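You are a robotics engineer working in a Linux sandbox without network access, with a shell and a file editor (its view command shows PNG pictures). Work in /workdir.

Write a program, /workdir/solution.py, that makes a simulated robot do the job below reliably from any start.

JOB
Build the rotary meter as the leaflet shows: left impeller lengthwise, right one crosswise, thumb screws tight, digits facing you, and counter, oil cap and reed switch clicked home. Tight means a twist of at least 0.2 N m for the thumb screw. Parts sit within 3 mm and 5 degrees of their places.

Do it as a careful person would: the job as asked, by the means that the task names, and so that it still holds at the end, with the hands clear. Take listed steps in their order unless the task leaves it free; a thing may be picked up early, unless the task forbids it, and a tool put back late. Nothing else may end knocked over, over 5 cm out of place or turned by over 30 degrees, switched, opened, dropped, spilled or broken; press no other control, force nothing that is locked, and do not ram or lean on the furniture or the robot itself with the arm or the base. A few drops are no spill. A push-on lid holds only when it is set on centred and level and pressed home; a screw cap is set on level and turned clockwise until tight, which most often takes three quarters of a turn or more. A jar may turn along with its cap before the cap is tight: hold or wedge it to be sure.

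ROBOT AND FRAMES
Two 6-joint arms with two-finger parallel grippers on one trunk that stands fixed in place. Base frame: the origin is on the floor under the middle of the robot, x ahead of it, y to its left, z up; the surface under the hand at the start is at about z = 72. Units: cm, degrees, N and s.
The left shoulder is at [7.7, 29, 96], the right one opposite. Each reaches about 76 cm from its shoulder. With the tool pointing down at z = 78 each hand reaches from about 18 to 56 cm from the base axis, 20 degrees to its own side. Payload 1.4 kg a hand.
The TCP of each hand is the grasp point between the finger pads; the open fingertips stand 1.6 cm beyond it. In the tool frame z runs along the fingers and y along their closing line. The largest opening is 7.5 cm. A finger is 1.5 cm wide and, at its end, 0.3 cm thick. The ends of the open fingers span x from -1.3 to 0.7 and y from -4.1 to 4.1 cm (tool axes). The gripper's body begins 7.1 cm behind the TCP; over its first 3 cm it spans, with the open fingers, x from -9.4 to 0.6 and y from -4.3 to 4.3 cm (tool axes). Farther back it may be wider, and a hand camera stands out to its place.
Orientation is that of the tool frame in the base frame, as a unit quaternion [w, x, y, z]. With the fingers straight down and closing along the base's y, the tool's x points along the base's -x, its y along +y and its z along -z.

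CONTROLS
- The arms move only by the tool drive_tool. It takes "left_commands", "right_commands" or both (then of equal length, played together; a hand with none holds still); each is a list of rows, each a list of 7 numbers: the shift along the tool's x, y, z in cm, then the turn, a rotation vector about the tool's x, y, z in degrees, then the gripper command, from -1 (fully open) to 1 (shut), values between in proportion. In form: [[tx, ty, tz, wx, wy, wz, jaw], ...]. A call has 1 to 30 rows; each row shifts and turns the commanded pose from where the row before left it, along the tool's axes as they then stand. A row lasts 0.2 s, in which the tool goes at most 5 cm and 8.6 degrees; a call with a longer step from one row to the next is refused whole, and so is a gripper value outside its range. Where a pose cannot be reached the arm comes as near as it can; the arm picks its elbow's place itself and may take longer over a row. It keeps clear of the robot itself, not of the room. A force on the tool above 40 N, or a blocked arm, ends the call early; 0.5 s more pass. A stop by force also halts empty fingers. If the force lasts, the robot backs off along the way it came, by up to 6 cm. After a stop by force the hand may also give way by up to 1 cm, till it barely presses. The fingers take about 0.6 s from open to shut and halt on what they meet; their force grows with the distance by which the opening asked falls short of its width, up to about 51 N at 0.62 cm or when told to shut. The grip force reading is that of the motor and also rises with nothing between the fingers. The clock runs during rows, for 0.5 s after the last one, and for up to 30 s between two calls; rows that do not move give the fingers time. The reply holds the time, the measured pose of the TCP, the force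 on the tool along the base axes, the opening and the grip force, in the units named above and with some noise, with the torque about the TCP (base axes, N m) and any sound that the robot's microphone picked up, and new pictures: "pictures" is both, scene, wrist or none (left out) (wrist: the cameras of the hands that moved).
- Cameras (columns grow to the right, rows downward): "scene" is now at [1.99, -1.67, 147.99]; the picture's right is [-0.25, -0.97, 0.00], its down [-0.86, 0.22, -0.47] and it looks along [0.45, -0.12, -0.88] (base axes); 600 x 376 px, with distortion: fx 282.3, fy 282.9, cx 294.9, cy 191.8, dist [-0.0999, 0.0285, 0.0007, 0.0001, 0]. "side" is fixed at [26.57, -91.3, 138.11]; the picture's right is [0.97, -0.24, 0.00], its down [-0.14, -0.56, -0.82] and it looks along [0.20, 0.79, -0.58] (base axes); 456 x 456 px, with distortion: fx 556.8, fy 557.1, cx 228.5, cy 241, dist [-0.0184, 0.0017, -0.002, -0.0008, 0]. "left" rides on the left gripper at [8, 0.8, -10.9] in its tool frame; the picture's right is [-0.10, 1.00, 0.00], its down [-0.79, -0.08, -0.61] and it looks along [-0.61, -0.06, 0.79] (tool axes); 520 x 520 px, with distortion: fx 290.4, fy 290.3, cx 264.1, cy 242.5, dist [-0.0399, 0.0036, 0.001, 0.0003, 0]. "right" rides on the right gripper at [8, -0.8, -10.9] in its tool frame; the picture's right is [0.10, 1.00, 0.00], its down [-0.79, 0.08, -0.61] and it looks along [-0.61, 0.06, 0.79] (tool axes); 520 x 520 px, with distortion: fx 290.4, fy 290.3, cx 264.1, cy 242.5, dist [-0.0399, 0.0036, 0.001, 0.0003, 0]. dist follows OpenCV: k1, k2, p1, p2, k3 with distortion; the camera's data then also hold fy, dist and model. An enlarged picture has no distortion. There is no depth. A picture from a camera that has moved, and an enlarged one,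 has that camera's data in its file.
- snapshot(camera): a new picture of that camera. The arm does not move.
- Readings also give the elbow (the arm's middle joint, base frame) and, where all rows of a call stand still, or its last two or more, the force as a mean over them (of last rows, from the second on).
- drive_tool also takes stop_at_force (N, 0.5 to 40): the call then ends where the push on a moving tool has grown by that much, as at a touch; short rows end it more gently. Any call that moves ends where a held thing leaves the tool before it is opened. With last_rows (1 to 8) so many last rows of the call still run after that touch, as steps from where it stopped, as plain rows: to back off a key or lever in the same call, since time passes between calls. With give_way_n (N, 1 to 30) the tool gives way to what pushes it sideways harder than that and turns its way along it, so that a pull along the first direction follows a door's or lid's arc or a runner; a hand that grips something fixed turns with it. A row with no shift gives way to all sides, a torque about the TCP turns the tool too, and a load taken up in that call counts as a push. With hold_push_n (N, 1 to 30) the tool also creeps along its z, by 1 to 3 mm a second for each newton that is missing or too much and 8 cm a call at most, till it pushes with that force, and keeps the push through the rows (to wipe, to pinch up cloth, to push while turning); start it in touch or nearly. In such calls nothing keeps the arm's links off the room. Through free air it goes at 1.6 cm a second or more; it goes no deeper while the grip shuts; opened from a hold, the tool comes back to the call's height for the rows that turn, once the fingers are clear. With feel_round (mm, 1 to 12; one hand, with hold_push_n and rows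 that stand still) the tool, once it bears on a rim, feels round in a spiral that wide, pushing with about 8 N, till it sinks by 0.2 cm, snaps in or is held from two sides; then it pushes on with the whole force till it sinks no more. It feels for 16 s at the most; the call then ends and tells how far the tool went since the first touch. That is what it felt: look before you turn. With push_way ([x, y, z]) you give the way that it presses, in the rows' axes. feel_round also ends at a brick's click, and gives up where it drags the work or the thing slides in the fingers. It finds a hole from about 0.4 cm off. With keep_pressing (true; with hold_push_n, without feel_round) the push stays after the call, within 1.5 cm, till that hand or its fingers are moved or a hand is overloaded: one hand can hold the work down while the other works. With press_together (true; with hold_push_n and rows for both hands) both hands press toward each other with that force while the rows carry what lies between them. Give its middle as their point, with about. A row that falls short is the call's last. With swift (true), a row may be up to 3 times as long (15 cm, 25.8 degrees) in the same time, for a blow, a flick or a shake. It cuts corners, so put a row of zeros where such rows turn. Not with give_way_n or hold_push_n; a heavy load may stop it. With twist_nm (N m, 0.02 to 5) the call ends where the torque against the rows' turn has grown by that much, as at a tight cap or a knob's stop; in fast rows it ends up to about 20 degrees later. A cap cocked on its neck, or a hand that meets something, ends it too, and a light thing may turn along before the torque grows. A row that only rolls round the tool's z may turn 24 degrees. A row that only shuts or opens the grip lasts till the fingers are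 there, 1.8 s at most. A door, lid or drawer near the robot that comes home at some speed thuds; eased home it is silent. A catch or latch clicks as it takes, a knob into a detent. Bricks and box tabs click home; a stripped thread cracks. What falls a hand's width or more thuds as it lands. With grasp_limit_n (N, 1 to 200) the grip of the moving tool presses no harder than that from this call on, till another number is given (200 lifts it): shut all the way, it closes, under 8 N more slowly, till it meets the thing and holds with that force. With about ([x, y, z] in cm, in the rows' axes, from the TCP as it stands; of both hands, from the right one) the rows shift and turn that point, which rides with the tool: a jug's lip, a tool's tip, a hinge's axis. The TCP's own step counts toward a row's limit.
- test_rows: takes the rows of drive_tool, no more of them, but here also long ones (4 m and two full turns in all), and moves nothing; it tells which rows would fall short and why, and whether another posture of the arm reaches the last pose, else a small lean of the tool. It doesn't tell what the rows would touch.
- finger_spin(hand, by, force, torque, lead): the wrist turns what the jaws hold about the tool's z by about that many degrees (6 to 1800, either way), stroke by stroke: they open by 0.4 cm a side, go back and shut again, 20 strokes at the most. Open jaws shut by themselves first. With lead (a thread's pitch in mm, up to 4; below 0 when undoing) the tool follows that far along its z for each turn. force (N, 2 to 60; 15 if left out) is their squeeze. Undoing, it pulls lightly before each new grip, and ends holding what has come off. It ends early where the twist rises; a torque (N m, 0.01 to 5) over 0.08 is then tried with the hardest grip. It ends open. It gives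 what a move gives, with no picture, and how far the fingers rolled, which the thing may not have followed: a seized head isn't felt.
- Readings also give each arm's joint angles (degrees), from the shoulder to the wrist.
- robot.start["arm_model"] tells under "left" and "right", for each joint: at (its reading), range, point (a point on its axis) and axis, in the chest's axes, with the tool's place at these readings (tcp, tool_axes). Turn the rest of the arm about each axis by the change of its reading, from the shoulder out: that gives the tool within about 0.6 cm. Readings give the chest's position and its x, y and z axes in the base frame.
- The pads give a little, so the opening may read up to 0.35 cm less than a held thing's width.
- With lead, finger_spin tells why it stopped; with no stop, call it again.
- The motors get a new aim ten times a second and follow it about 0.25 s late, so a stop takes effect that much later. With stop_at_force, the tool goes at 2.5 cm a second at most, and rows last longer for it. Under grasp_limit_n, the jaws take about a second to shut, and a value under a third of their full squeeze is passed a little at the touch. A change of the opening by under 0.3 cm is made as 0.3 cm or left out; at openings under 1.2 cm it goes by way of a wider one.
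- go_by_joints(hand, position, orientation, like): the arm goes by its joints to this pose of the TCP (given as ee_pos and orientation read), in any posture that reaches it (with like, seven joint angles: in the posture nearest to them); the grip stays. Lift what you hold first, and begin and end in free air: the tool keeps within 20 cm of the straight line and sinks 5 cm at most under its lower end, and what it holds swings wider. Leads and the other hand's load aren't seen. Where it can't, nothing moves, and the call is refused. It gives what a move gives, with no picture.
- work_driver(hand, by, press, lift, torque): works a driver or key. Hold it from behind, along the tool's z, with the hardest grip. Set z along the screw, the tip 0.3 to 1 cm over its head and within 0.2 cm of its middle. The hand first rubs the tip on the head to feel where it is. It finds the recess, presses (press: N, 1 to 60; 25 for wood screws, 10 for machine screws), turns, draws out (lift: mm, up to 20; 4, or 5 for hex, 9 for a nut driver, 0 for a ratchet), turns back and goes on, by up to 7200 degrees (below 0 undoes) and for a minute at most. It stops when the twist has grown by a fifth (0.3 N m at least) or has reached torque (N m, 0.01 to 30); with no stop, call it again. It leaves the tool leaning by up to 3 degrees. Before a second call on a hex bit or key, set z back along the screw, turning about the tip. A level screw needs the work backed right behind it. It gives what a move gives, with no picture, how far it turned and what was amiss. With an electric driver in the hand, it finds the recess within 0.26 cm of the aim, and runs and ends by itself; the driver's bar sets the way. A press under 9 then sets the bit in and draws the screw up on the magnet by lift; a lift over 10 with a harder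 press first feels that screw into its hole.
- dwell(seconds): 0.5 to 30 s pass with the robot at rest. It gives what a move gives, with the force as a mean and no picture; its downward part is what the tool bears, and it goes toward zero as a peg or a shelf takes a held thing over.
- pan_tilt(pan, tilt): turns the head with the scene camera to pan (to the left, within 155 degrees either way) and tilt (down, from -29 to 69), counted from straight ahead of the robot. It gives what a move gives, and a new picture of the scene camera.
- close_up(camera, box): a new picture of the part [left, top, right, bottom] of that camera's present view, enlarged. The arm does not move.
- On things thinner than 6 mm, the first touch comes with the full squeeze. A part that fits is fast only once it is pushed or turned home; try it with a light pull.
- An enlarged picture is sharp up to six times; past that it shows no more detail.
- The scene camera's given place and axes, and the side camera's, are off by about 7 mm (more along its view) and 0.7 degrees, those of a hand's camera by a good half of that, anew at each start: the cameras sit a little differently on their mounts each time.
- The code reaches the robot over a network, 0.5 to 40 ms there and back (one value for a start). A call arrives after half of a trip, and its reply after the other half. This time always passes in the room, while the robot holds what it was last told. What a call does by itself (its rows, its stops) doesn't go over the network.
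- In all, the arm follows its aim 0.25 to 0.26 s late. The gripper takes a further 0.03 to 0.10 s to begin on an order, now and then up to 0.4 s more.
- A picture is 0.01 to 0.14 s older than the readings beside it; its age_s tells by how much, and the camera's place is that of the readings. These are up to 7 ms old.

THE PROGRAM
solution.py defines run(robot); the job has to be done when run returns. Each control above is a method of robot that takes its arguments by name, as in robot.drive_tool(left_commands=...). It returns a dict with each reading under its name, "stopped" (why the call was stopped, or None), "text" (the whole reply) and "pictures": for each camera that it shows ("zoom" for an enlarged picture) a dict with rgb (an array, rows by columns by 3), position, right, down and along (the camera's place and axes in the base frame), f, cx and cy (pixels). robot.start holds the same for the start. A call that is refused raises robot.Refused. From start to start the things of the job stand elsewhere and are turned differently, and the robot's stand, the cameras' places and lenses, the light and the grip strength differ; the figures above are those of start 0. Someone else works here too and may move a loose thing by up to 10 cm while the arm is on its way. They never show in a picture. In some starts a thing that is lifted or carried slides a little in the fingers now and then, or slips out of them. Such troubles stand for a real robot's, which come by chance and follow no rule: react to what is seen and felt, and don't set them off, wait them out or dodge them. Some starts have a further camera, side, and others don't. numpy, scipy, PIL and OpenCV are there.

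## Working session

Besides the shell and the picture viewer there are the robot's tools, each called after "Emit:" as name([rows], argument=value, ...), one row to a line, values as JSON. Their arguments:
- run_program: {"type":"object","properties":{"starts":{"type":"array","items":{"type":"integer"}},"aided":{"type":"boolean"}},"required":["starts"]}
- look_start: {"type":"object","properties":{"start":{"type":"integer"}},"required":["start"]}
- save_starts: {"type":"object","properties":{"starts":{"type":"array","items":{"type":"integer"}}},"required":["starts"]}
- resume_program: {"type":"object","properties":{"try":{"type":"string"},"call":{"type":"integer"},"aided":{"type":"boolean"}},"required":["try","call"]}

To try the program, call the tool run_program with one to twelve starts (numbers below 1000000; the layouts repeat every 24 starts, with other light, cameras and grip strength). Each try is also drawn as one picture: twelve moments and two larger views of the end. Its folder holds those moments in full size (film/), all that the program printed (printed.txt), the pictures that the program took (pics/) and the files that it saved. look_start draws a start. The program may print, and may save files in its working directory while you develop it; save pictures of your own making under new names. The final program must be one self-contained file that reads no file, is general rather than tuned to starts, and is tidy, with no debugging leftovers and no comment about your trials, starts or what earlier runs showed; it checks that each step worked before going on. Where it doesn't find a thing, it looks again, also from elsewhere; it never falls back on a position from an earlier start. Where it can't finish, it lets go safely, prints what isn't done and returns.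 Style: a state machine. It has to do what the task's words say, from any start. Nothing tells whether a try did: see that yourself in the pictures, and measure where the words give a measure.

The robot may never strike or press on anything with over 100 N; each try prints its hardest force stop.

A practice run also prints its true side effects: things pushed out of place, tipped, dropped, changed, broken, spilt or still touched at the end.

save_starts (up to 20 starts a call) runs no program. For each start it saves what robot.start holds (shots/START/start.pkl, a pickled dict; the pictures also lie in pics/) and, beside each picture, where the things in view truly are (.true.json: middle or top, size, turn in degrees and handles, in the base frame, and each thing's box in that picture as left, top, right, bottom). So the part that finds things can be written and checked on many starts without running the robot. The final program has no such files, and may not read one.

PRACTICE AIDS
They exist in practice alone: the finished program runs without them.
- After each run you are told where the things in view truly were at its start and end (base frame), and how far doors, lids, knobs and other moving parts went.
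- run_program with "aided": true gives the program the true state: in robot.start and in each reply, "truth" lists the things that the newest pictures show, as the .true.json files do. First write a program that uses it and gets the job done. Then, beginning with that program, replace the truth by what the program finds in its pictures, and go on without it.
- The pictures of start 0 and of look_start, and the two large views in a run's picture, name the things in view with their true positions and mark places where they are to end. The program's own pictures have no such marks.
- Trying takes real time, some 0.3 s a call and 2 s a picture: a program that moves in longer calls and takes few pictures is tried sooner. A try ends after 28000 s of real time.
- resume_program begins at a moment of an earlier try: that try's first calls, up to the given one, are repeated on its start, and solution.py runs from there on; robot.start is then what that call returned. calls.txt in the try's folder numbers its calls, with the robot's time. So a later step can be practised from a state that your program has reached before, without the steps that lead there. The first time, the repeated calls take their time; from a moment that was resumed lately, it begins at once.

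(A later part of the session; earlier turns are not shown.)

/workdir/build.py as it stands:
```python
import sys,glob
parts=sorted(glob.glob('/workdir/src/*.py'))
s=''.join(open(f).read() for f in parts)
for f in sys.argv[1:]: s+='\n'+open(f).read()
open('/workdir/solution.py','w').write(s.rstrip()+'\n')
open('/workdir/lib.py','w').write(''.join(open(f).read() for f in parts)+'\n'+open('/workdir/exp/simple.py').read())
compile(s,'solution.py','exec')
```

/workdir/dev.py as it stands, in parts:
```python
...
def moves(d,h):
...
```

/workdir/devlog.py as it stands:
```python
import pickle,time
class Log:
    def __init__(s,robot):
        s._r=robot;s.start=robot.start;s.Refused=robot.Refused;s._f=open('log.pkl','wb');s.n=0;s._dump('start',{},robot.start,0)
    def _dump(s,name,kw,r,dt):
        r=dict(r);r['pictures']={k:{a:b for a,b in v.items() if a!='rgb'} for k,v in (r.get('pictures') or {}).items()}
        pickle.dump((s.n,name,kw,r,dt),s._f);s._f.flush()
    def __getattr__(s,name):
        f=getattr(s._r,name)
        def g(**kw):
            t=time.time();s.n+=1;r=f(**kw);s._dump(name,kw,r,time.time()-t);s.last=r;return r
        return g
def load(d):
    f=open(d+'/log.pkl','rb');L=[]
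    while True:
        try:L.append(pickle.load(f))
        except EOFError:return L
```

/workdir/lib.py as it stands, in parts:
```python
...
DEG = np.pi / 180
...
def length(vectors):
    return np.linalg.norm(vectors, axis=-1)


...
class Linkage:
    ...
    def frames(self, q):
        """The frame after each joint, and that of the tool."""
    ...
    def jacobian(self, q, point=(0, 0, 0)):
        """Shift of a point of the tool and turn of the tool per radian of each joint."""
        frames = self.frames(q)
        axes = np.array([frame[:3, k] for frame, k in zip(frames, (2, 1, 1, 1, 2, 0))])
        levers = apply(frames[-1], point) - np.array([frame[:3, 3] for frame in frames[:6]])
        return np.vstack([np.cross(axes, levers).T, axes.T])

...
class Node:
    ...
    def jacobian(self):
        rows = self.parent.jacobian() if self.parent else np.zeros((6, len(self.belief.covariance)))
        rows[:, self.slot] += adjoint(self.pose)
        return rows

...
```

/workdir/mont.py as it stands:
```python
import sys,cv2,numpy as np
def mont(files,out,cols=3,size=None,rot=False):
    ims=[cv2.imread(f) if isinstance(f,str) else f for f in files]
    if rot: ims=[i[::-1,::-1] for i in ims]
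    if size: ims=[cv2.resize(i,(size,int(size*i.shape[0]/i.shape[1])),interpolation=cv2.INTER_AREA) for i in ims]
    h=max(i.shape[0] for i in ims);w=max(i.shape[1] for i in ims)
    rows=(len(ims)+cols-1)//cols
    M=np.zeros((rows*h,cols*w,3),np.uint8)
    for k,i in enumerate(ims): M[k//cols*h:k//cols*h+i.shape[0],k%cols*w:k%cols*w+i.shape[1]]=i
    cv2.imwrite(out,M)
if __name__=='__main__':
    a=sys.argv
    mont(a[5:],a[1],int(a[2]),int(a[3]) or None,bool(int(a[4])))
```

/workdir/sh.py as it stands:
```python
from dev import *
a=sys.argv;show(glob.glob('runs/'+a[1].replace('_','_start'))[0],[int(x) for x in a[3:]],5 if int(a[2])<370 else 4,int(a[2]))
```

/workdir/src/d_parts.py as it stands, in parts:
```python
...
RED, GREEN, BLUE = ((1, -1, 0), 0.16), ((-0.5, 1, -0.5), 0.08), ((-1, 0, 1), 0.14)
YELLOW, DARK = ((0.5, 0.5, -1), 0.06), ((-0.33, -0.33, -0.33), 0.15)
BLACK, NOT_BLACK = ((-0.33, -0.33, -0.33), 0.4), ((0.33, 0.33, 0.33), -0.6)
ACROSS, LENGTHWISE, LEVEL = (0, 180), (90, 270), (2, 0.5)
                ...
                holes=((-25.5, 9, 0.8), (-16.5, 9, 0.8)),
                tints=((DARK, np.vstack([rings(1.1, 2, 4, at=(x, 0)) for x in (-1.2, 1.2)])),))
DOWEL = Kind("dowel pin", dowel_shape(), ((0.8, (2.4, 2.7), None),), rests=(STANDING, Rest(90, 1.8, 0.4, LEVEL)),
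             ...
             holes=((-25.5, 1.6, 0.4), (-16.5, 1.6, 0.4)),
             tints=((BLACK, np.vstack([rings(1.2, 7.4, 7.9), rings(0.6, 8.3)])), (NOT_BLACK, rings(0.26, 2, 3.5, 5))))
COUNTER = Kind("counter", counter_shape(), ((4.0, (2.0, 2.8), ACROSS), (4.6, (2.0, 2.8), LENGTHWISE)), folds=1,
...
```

```bash
cd /workdir && python3 - <<'E'
p='src/d_parts.py';s=open(p).read()
s=s.replace('''YELLOW, DARK = ((0.5, 0.5, -1), 0.06), ((-0.33, -0.33, -0.33), 0.15)
BLACK, NOT_BLACK = ((-0.33, -0.33, -0.33), 0.4), ((0.33, 0.33, 0.33), -0.6)''','''YELLOW, DARK, NOT_BLACK = ((0.5, 0.5, -1), 0.06), ((-0.33, -0.33, -0.33), 0.15), ((0.33, 0.33, 0.33), -0.6)''').replace("tints=((BLACK, np","tints=((DARK, np")
open(p,'w').write(s)
E
grep -n "PLAN" runs/014_start0/out.txt | cut -c1-170; awk '/PLAN thumb/,0' runs/014_start0/out.txt | grep -v "^   #\|arc\|square\|view\|near\|down\|dip" | cut -c1-175 | sed 's/  */ /g' | head -120
```

```text
11:PLAN timing gear cost 0.81 right pitch 0 h [0.   0.   0.85] [ 55.62  41.13 108.25  30.63   0.   -54.38] [21.83 46.97 76.38 56.65 -0.01 92.15]
12:PLAN timing gear cost 1.25 right pitch 22 h [0. 0. 1.] [58.46 65.05 60.45 32.01 -0.94  2.28] [ 26.02  37.03  93.87  28.32   8.82 -22.04]
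53:PLAN timing gear cost 1.28 right pitch 22 h [0. 0. 1.] [58.46 65.05 60.45 32.01 -0.94  2.28] [ 20.61  38.39  90.72  38.89  19.17 -57.11]
102:PLAN magnet coupling cost 2.34 left pitch 30 h [0.  0.  1.1] [-26.96  78.58  33.72  47.36 -22.54  45.95] [-43.51  53.    64.1   33.06  -3.41   5.89]
160:PLAN gear cover cost 0.34 right pitch 8 h [0. 0. 2.] [ -5.14  32.36 119.82  27.67  -7.5   88.85] [ 27.92  46.45  74.54  55.44   6.58 -61.35]
209:PLAN thumb screw cost 0.45 left pitch 30 h [0.   0.   7.45] [-16.28  33.23 104.83  16.29 -16.12  30.03] [-42.59  43.81  73.25  33.5    5.97 -10.47]
467:PLAN counter cost 0.95 right pitch 8 h [0. 0. 2.] [ -21.44   24.01  134.84   22.9     7.29 -103.55] [26.31 47.53 63.39 62.43 -3.4  26.73]
571:PLAN oil cap cost 0.80 right pitch 0 h [0.  0.  1.2] [ 30.26  33.57 121.86  24.57   0.    15.26] [16.57 42.02 75.73 62.29 -0.01 97.17]
624:PLAN reed switch cost 0.84 right pitch 22 h [0.  0.  2.8] [42.99 45.87 93.79 18.   -2.67  6.46] [27.03 31.76 84.26 41.55  0.93 -2.25]
PLAN thumb screw cost 0.45 left pitch 30 h [0. 0. 7.45] [-16.28 33.23 104.83 16.29 -16.12 30.03] [-42.59 43.81 73.25 33.5 5.97 -10.47]
 shut #158 t620 [-0.06 -0.09 0.09 -0.03 -0.34 0.87] F [-0.6, -0.2, 0.0] w 2.26 
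 lift #159 t623 F [-2.1, 0.1, 0.1] w 2.26 
 TRUTH thumb screw in body [-25.3 1.7 7.5] foot 3.3 yaw -90 tilt 2 belief [-25.69 1.21 7.34] yaw -88.3
 in hand [-0.05 0.05 -0.08 -0.3 -0.64 -1.57]
 hover #161 t627 [ 0.13 0.41 -0.85 1.81 1.54 0.21] F [0.4, 0.0, 0.3] w 2.26 
 low #164 t631 [ 0.2 -0.05 0.39 -0.15 -0. -0.09] F [-4.2, 4.1, -2.7] w 2.26 
 TRUTH thumb screw in body [-5.1 0. 15.6] foot 11.4 yaw -72 tilt 1 belief [-5.29 -0.42 15.76] yaw -68.6
 DIP #171 t636 [ 0.02 0.01 -0.27 -0.03 0.34 -1.37] F [-6.33, 6.11, 2.43] w 2.26 
 TRUTH thumb screw in body [-5.1 0. 15.4] foot 11.3 yaw -72 tilt 1 belief [-5.29 -0.43 15.69] yaw -68.4
 BLOCKED #172 t636 [-0. 0.01 -0.29 -0. 0.45 -1.56] F [-6.33, 6.11, 2.43] w 2.26 
 low #173 t638 [-0.21 0.21 0.21 0.37 0.82 -1.55] F [1.1, -0.4, -1.3] w 2.26 
 TRUTH thumb screw in body [-5.1 0. 15.5] foot 11.3 yaw -72 tilt 1 belief [-5.23 -0.4 15.67] yaw -68.1
 DIP #178 t642 [-0.24 0.28 -0.29 0.24 0.69 -1.91] F [-6.13, 5.81, 1.9] w 2.26 
 TRUTH thumb screw in body [-4.9 0.2 15.4] foot 11.3 yaw -72 tilt 1 belief [-5.06 -0.2 15.68] yaw -68.0
 BLOCKED #179 t642 [-0.25 0.26 -0.28 0.23 0.72 -2.04] F [-6.13, 5.81, 1.9] w 2.26 
 low #180 t644 [-0.2 0.16 0.09 0.2 0.7 -2.08] F [-1.8, 2.8, -2.0] w 2.26 
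 TRUTH thumb screw in body [-5.1 0. 15.6] foot 11.4 yaw -72 tilt 2 belief [-5.25 -0.41 15.83] yaw -68.0
 DIP #185 t648 [-0.18 0.27 -0.27 0.17 0.57 -1.97] F [-4.24, 4.01, 2.37] w 2.26 
 TRUTH thumb screw in body [-4.9 0.2 15.4] foot 11.3 yaw -71 tilt 1 belief [-5.07 -0.22 15.68] yaw -67.9
 BLOCKED #186 t648 [-0.23 0.24 -0.28 0.16 0.63 -2.12] F [-4.24, 4.01, 2.37] w 2.26 
 low #187 t649 [-0.11 0.18 0.04 0.14 0.58 -2.08] F [1.6, 0.7, -0.9] w 2.26 
 TRUTH thumb screw in body [-5. 0. 15.7] foot 11.5 yaw -71 tilt 2 belief [-5.21 -0.36 15.91] yaw -68.0
 DIP #193 t655 [-0.23 0.33 -0.28 0.17 0.62 -1.9 ] F [-4.41, 5.1, 1.7] w 2.26 
 TRUTH thumb screw in body [-4.8 0.2 15.4] foot 11.3 yaw -71 tilt 1 belief [-5.02 -0.17 15.68] yaw -68.0
 BLOCKED #194 t655 [-0.28 0.29 -0.28 0.14 0.67 -1.99] F [-4.41, 5.1, 1.7] w 2.26 
 in #195 t660 [-4.81 3.46 -4.95 7.43 9.28 -0.66] F [2.37, -1.44, 9.07] w 2.26 
 TRUTH thumb screw in body [-3.5 2.1 15. ] foot 10.6 yaw -72 tilt 28 belief [-2.4 3.77 14.86] yaw -69.9
 shake #196 t665 [-4.7 3.53 -4.88 7.37 9.22 -0.5 ] F [-0.65, 1.14, 7.0] w 2.26 
 TRUTH thumb screw in body [-3.6 2.1 15. ] foot 10.6 yaw -72 tilt 28 belief [-2.33 3.66 14.8 ] yaw -70.0
 press 3 #197 t667 [-4.63 3.56 -4.83 7.37 9.11 -0.53] F [-0.9, 1.11, 5.35] w 2.26 
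 TRUTH thumb screw in body [-3.6 2.1 15. ] foot 10.6 yaw -72 tilt 29 belief [-2.29 3.61 14.74] yaw -70.0
 relax #198 t668 [-4.61 3.43 -4.7 7.14 8.97 -0.74] F [-3.8, 2.5, -0.9] w 2.26 
 open #199 t669 F [-0.8, 1.9, -1.8] w 3.27 
 TRUTH thumb screw in body [-11.9 1.9 1.5] foot -0.2 yaw 74 tilt 95 belief [-2.28 3.53 14.82] yaw -70.0
spin with right [ 35.85 44.33 61.75 70.82 -11.12 -104.45]
t: 698.7
left_ee_pos: [16.97, 49.13, 101.46]
left_orientation: [0.132, -0.498, 0.854, 0.075]
left_ft_force: [1.6, 2.2, 0.8]
left_mean force: [1.82, 1.73, 1.57]
left_wrist_torque: [0.1, 0.03, 0.05]
left_width: 3.27
left_grasp_force: 0.1
left_joint angles: [-60.3, -17.2, 0.0, 110.7, 69.0, 89.9, 0.2]
left_elbow: [3.11, 24.99, 121.19]
right_ee_pos: [49.36, -6.59, 91.52]
right_orientation: [0.029, 0.938, -0.321, 0.128]
right_ft_force: [1.8, 1.8, -0.1]
right_mean force: [1.66, 1.12, -0.07]
right_wrist_torque: [-0.01, 0.04, 0.02]
right_width: 0.0
right_grasp_force: 0.1
right_joint angles: [37.9, 43.4, 0.0, 63.6, 67.6, 104.1, -105.1]
right_elbow: [21.9, -17.58, 115.22]
chest position: [0.0, -0.01, 96.02]
chest axes: [[1.0, 0.0, 0.0], [0.0, 1.0, 0.0], [0.0, 0.0, 1.0]]
head pan, tilt: [-11.7, 59.4]
fingers rolled: 0.0
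strokes: 0
stopped: the jaws are shut, and hold nothing
 TRUTH thumb screw in body [-11.9 1.9 1.5] foot -0.2 yaw 74 tilt 95 belief [-2.29 3.53 14.82] yaw -70.0
t: 701.0
left_ee_pos: [16.96, 49.12, 101.45]
left_orientation: [0.132, -0.498, 0.854, 0.075]
left_ft_force: [0.8, 1.7, 1.5]
left_mean force: [1.86, 1.82, 1.21]
left_wrist_torque: [0.11, 0.02, 0.08]
left_width: 3.27
left_grasp_force: 0.0
left_joint angles: [-60.3, -17.2, 0.0, 110.7, 69.0, 89.9, 0.2]
left_elbow: [3.09, 24.89, 121.21]
right_ee_pos: [49.36, -6.59, 91.53]
right_orientation: [0.029, 0.938, -0.321, 0.128]
right_ft_force: [2.3, 2.0, -0.2]
right_mean force: [1.44, 1.29, 0.2]
right_wrist_torque: [0.02, 0.01, 0.02]
right_width: 0.0
right_grasp_force: 0.1
right_joint angles: [37.9, 43.3, 0.0, 63.6, 67.6, 104.1, -105.0]
right_elbow: [21.9, -17.58, 115.22]
chest position: [0.0, -0.01, 96.02]
chest axes: [[1.0, 0.0, 0.0], [0.0, 1.0, 0.0], [0.0, 0.0, 1.0]]
head pan, tilt: [-11.7, 59.4]
fingers rolled: 0.0
strokes: 0
stopped: the jaws are shut, and hold nothing
 TRUTH thumb screw in body [-11.9 1.9 1.5] foot -0.2 yaw 74 tilt 95 belief [-2.29 3.53 14.82] yaw -70.0
t: 703.4
left_ee_pos: [16.95, 49.11, 101.44]
left_orientation: [0.132, -0.498, 0.854, 0.075]
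left_ft_force: [1.1, 2.1, 1.5]
left_mean force: [1.76, 1.45, 1.32]
left_wrist_torque: [0.07, 0.01, 0.06]
left_width: 3.27
left_grasp_force: 0.1
left_joint angles: [-60.3, -17.2, 0.0, 110.8, 69.0, 89.8, 0.2]
left_elbow: [3.09, 24.89, 121.21]
right_ee_pos: [49.35, -6.59, 91.54]
right_orientation: [0.029, 0.938, -0.321, 0.128]
right_ft_force: [2.2, 0.7, -0.6]
right_mean force: [1.53, 1.4, -0.02]
right_wrist_torque: [0.0, 0.02, 0.02]
right_width: 0.0
right_grasp_force: 0.0
right_joint angles: [37.9, 43.3, 0.0, 63.6, 67.6, 104.1, -105.0]
right_elbow: [21.9, -17.58, 115.22]
chest position: [0.0, -0.01, 96.02]
chest axes: [[1.0, 0.0, 0.0], [0.0, 1.0, 0.0], [0.0, 0.0, 1.0]]
head pan, tilt: [-11.7, 59.4]
fingers rolled: 0.0
strokes: 0
stopped: the jaws are shut, and hold nothing
 TRUTH thumb screw in body [-11.9 1.9 1.5] foot -0.2 yaw 74 tilt 95 belief [-2.29 3.53 14.82] yaw -70.0
t: 705.7
left_ee_pos: [16.95, 49.09, 101.44]
left_orientation: [0.132, -0.498, 0.854, 0.075]
left_ft_force: [1.7, 1.4, 1.3]
left_mean force: [1.81, 1.6, 1.25]
left_wrist_torque: [0.08, 0.04, 0.07]
```

```bash
cd /workdir && awk '/PLAN counter/,0' runs/014_start0/out.txt | grep  "PLAN\|DIP\| in #\|press\|shake\|relax\|shut\|BLOCK" | cut -c1-150 | sed 's/  */ /g' | head -50; echo; sed -n 160,208p runs/014_start0/out.txt | cut -c1-150 | sed 's/  */ /g' | tail -32; ./py sh.py 014_0 440 162 166 160 147
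```

```text
PLAN counter cost 0.95 right pitch 8 h [0. 0. 2.] [ -21.44 24.01 134.84 22.9 7.29 -103.55] [26.31 47.53 63.39 62.43 -3.4 26.73]
 shut #231 t726 [ 0.01 0.09 0.11 0.39 -0.03 0.21] F [-0.6, 0.2, 0.4] w 4.54 
 DIP #239 t740 [-0.08 -0.04 0.27 0.28 -0.62 0.07] F [-4.85, -2.23, 1.67] w 4.54 
 BLOCKED #240 t740 [-0.09 -0.08 0.24 0.2 -0.61 0.04] F [-4.85, -2.23, 1.67] w 4.54 
 DIP #257 t759 [-0.04 -0.08 0.18 0.52 -0.53 -0.11] F [-2.84, -0.94, 2.33] w 4.54 
 BLOCKED #258 t759 [-0.08 -0.01 0.16 0.53 -0.5 -0.06] F [-2.84, -0.94, 2.33] w 4.54 
 DIP #265 t766 [-0.21 -0.04 0.17 0.53 -0.2 -0.08] F [-4.42, -1.8, 2.56] w 4.54 
 BLOCKED #266 t766 [-0.23 -0.08 0.15 0.45 -0.14 -0.08] F [-4.42, -1.8, 2.56] w 4.54 
 DIP #270 t771 [ 0.04 -0.16 0.62 0.3 -1.09 -0.11] F [-1.74, -0.99, 2.08] w 4.54 
 in #271 t772 [ 0.02 -0.11 -0.17 0.42 -1.08 -0.08] F [-1.19, -0.73, 3.24] w 4.54 
 press 5 #272 t774 [-0.05 -0.15 -0.18 0.31 -0.9 -0.08] F [5.59, 2.96, 12.04] w 4.54 
 press 10 #273 t776 [-0.05 -0.16 -0.11 0.24 -0.79 -0.07] F [2.24, 1.73, 15.06] w 4.54 
 press 15 #274 t778 [-0.08 -0.17 -0.03 0.06 -0.74 -0.02] F [0.21, -0.75, 19.62] w 4.54 ['heard: snap']
 press 20 #275 t780 [-0.02 -0.33 -0.04 -0.04 -0.77 -0.2 ] F [-1.31, -1.63, 23.64] w 4.54 
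 press 28 #276 t782 [ 0.25 -0.24 0.56 0.32 -1.55 -0.23] F [-0.2, -0.77, 30.13] w 4.54 
 relax #277 t783 [ 0.02 -0.18 0.02 -0.14 -0.57 -0.15] F [1.3, 0.2, 5.0] w 4.54 
PLAN oil cap cost 0.80 right pitch 0 h [0. 0. 1.2] [ 30.26 33.57 121.86 24.57 0. 15.26] [16.57 42.02 75.73 62.29 -0.01 97.17]
 shut #291 t802 [ 0.07 0. 0.12 -0.77 -1.23 -1.3 ] F [-0.1, 0.4, 0.7] w 1.66 
 DIP #302 t818 [ 0.01 -0.06 0.71 0.1 -0.74 0.33] F [-2.58, -1.53, 2.86] w 1.66 
 in #303 t820 [ 0.02 -0.01 -0.14 0.22 -0.79 0.36] F [-6.33, -2.16, 2.47] w 1.66 
 press 5 #304 t822 [-0.02 -0.09 -0.17 0.15 -0.72 0.29] F [0.43, 0.0, 7.61] w 1.66 
 press 10 #305 t824 [-0.04 -0.1 -0.08 0.13 -0.63 0.31] F [0.62, 0.6, 13.54] w 1.66 ['heard: snap']
 press 15 #306 t826 [-0.04 -0.09 -0.06 0.03 -0.72 0.36] F [1.32, -0.11, 18.63] w 1.66 
 press 20 #307 t827 [ 0.15 -0.14 0.05 0.11 -1. 0.23] F [-0.58, -0.28, 22.56] w 1.66 
 press 28 #308 t830 [ 0.34 -0.21 0.53 0.15 -1.67 0.14] F [1.84, -0.03, 29.25] w 1.66 
 relax #309 t831 [ 0.05 -0.13 -0.01 0.08 -0.83 0.29] F [-1.6, -0.6, 3.9] w 1.66 
PLAN reed switch cost 0.84 right pitch 22 h [0. 0. 2.8] [42.99 45.87 93.79 18. -2.67 6.46] [27.03 31.76 84.26 41.55 0.93 -2.25]
 shut #323 t853 [-0.03 0.04 -0.08 1.01 -1.27 -1.26] F [-0.4, 1.3, 0.2] w 1.36 
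 DIP #334 t867 [-0.02 0.03 -0.11 -0.5 -0.18 -0.2 ] F [-5.21, -3.28, 4.82] w 1.36 
 BLOCKED #335 t867 [-0.05 0.02 -0.15 -0.6 -0.15 -0.36] F [-5.21, -3.28, 4.82] w 1.36 
 DIP #341 t872 [ 0.03 -0.1 -0.07 -0.74 -0.49 -0.43] F [-8.19, -4.54, 4.56] w 1.36 
 BLOCKED #342 t872 [-0.02 -0.05 -0.11 -0.71 -0.44 -0.45] F [-8.19, -4.54, 4.56] w 1.36 
 DIP #348 t878 [ 0.01 0. -0.04 -0.58 -0.57 -0.56] F [-6.94, -3.71, 3.81] w 1.36 
 BLOCKED #349 t878 [-0. -0.05 -0.08 -0.64 -0.54 -0.61] F [-6.94, -3.71, 3.81] w 1.36 
 DIP #355 t884 [-0.07 0.05 -0.09 -0.33 -0.34 -0.57] F [-6.92, -3.63, 4.25] w 1.36 
 BLOCKED #356 t884 [-0.06 0.02 -0.13 -0.39 -0.34 -0.61] F [-6.92, -3.63, 4.25] w 1.36 
 in #357 t886 [-0.07 -0.02 -1.52 -0.45 -0.43 -0.64] F [-8.24, -4.65, 7.61] w 1.36 
 shake #358 t891 [ 0.11 0.01 -0.54 -0.28 -1.53 -0.75] F [0.5, 0.77, 7.07] w 1.36 
 press 5 #359 t892 [ 0.09 0.01 -0.53 -0.3 -1.46 -0.73] F [1.15, 0.92, 8.91] w 1.36 
 press 10 #360 t894 [ 0.12 -0.04 -0.51 -0.34 -1.48 -0.79] F [-1.31, -0.69, 11.79] w 1.36 
 press 15 #361 t896 [ 0.13 -0.11 -0.41 -0.35 -1.46 -0.85] F [0.05, 0.79, 18.88] w 1.36 ['heard: snap']
 press 20 #362 t898 [ 0.23 -0.06 -0.31 -0.24 -1.73 -0.84] F [-3.33, -1.78, 22.93] w 1.36 
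 press 28 #363 t900 [ 0.41 -0.11 0.2 -0.09 -2.28 -0.96] F [-0.01, 0.19, 28.52] w 1.36 
 relax #364 t902 [ 0.18 -0.01 -0.37 -0.12 -1.64 -0.78] F [-0.9, -0.9, 3.5] w 1.36 

 in hand [-0. -0. 0.08 -0.17 0.56 0.03]
 hover #130 t576 [ 0.59 0.16 1.23 -0.47 -0.38 0.14] F [-2.4, -1.0, -5.0] w 5.88 
 #131 right body m0.85 n144 s2.6 [-0.05 -0.06 0.11 0.42 0.17 -0.02] 
 #131 right head plate m0.67 n84 s0.8 [-0. -0.03 0.04 -0.08 -0.03 0.05] 
 #131 right gear cover m0.68 n215 s1.0 [ 0.02 0.01 0.03 0.23 -0.37 -0.06] 
 low #132 t578 [ 0.37 -0.02 1.02 -0.31 -0.42 0.05] F [0.6, 0.2, -4.1] w 5.88 
 #133 right gear cover m0.69 n366 s2.1 [-0.01 -0.02 -0.03 -0.24 0.13 0.05] 
 #134 right body m0.87 n144 s2.0 [-0.03 -0.01 0.03 0.35 0.08 0.01] 
 #134 right head plate m0.60 n78 s0.5 [-0. -0.01 0.01 -0.07 -0.04 0.02] 
 arc [ 0.2 -0.1 -0.04 -0.42 0.17 0.02]
 arc [-0.2 -0.26 0.1 -0.74 0.96 0.03]
 arc [ 0.08 0.03 -0.03 -0.03 0.5 0.04]
 arc [ 0.08 0.03 -0.03 -0.04 0.5 0.03]
 arc [ 0.08 0.03 -0.03 -0.04 0.5 0.04]
 arc [-0.06 -0.03 0.02 -0.18 0.74 0.04]
 #140 right body m0.83 n152 s2.0 [0.02 0.05 0.07 0.37 0.01 0.14] 
 #140 right head plate m0.61 n75 s0.6 [ 0. -0.01 0.02 -0.08 -0.01 -0.02] 
 arc [-0.05 -0. 0.02 -0.06 0.78 0.11]
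 TRUTH gear cover in body [ 0. 0. 12.4] foot 9.9 yaw -90 tilt 1 belief [ 0.07 -0.11 12.3 ] yaw -90.1
 DIP #141 t587 [ 0.17 -0.15 1.09 -0.1 -0.26 0.01] F [-2.62, -1.66, -3.37] w 5.88 
 in #142 t589 [ 0.15 0.1 -0.91 -0.07 -0. 0.2 ] F [0.34, 1.27, 5.11] w 5.88 
 TRUTH gear cover in body [ 0. -0.1 10.7] foot 8.3 yaw -90 tilt 0 belief [ 0.1 -0.15 10.66] yaw -90.2
 shake #143 t594 [ 0.08 -0.07 -0.87 -0.29 0.22 -0. ] F [-1.56, -0.46, 8.12] w 5.88 
 TRUTH gear cover in body [ 0. -0.1 10.7] foot 8.2 yaw -90 tilt 0 belief [-0.05 -0.09 10.62] yaw -90.0
 press 10 #144 t596 [ 0.09 -0.22 -0.87 -0.39 0.27 -0.04] F [-0.54, -0.25, 12.61] w 5.88 
 TRUTH gear cover in body [-0.1 0. 10.7] foot 8.2 yaw -90 tilt 0 belief [-0.2 -0.1 10.62] yaw -90.0
 relax #145 t597 [ 0.15 -0.18 -0.86 -0.23 0.17 -0.08] F [0.5, 0.2, 2.7] w 5.88 
 open #146 t598 F [1.6, 0.5, 0.1] w 6.78 
 #148 right body m0.83 n162 s1.9 [-0. 0.08 0.1 0.18 0.17 0.25] 
 #148 right head plate m0.68 n76 s2.0 [ 0.03 -0.06 0.07 -0.12 0.07 -0.06] 
 #148 right gear cover m0.40 n367 s3.1 [ 0.02 -0.23 -0.23 1.55 2.37 0.13] 
 TRUTH gear cover in body [-0.2 0.1 9.7] foot 7.3 yaw -90 tilt 0 belief [ 0.16 -0.06 10.37] yaw -89.9Traceback (most recent call last):
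  File "/workdir/sh.py", line 2, in <module>
    a=sys.argv;show(glob.glob('runs/'+a[1].replace('_','_start'))[0],[int(x) for x in a[3:]],5 if int(a[2])<370 else 4,int(a[2]))
               ~~~~^^^^^^^^^^^^^^^^^^^^^^^^^^^^^^^^^^^^^^^^^^^^^^^^^^^^^^^^^^^^^^^^^^^^^^^^^^^^^^^^^^^^^^^^^^^^^^^^^^^^^^^^^^^^^^
  File "/workdir/dev.py", line 102, in show
    p=pic(zoomfiles(d)[n]);im=np.ascontiguousarray(p.rgb[...,::-1].astype(np.uint8))
          ~~~~~~~~~~~~^^^
KeyError: 147
```

View /tmp/m.png

```text
The path /tmp/m.png does not exist. Please provide a valid path.
```

```bash
cd /workdir && cat > /tmp/w.py <<'E'
from dev import *
# payload estimate: j2,j3 lag residual vs model while carrying, by width
for d in('runs/013_start0','runs/013_start21','runs/014_start0','runs/011_start0'):
  for h in('left','right'):
    R={}
    try: M=moves(d,h)
    except Exception as e: print(d,e);continue
    for m in M:
        if m['name']!='drive_tool' or len(m['A'])<4: continue
        k=m['k'];q=m['q'];r=length(k.frames(q*DEG)[4][:2,3]-k.base[:2]);a=m['A'][-2];dq=q-m['q0']
        if not 1<abs(dq[1])<6 or len(m['A'])>14: continue
        e=a[1]-q[1]-(1.61 if dq[1]>0 else -2.34)*(1+.016*(r-46.6))
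        W=e*DEG*8000/k.jacobian(q*DEG)[2,1];jaw=m['kw'][h+'_commands'][-1][6]
        if abs(m['A'][-1]-a).max()<.01: continue
        R.setdefault((round(m['r'][h+'_width'],1) if jaw==1 else 0,dq[1]>0),[]).append(W)
    print(d,h,' '.join('%s%s:%.1f±%.1f(%d)'%(k[0],'v' if k[1] else '^',np.mean(v),np.std(v),len(v)) for k,v in sorted(R.items())))
E
python3 build.py; ./py /tmp/w.py
```

```text
runs/013_start0 left 0^:-0.2±0.4(4) 0v:-0.3±0.5(6) 0.7^:1.3±0.2(2) 0.7v:1.1±1.0(2) 2.0^:-0.3±0.0(1) 2.0v:0.2±0.0(1)
runs/013_start0 right 0^:-0.4±1.0(10) 0v:-0.3±0.7(13) 0.7^:0.1±0.2(2) 0.7v:-0.7±0.5(2) 2.1^:-0.3±0.0(1) 2.1v:-0.0±0.0(1) 2.9^:-1.1±0.0(1) 2.9v:-0.5±0.0(1) 5.9^:3.4±0.0(1) 5.9v:2.5±0.0(1)
runs/013_start21 left 0^:-0.3±0.0(1) 0v:-0.5±0.3(2) 0.7^:1.0±0.6(2) 0.7v:-1.8±0.0(1)
runs/013_start21 right 0^:0.7±1.1(4) 0v:0.4±0.7(9) 0.7^:1.0±0.3(3) 0.7v:-0.2±1.2(3) 5.9^:2.8±0.3(2)
runs/014_start0 left 0^:0.3±0.2(2) 0v:0.5±0.7(7) 2.1^:-0.5±0.6(2) 2.1v:0.3±0.0(1) 2.3^:-0.0±0.0(1) 2.3v:1.1±0.0(1)
runs/014_start0 right 0^:-0.3±0.9(6) 0v:-0.1±0.7(16) 1.4^:-6.1±7.7(3) 1.4v:-1.0±0.0(1) 1.7^:-8.2±9.1(2) 1.7v:-0.3±0.0(1) 2.9^:0.7±0.8(2) 2.9v:-0.0±0.1(2) 4.5^:-6.8±8.8(3) 4.5v:0.1±0.0(1) 5.9^:5.6±0.0(1) 5.9v:4.8±0.6(2)
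runs/011_start0 left 
runs/011_start0 right 
```

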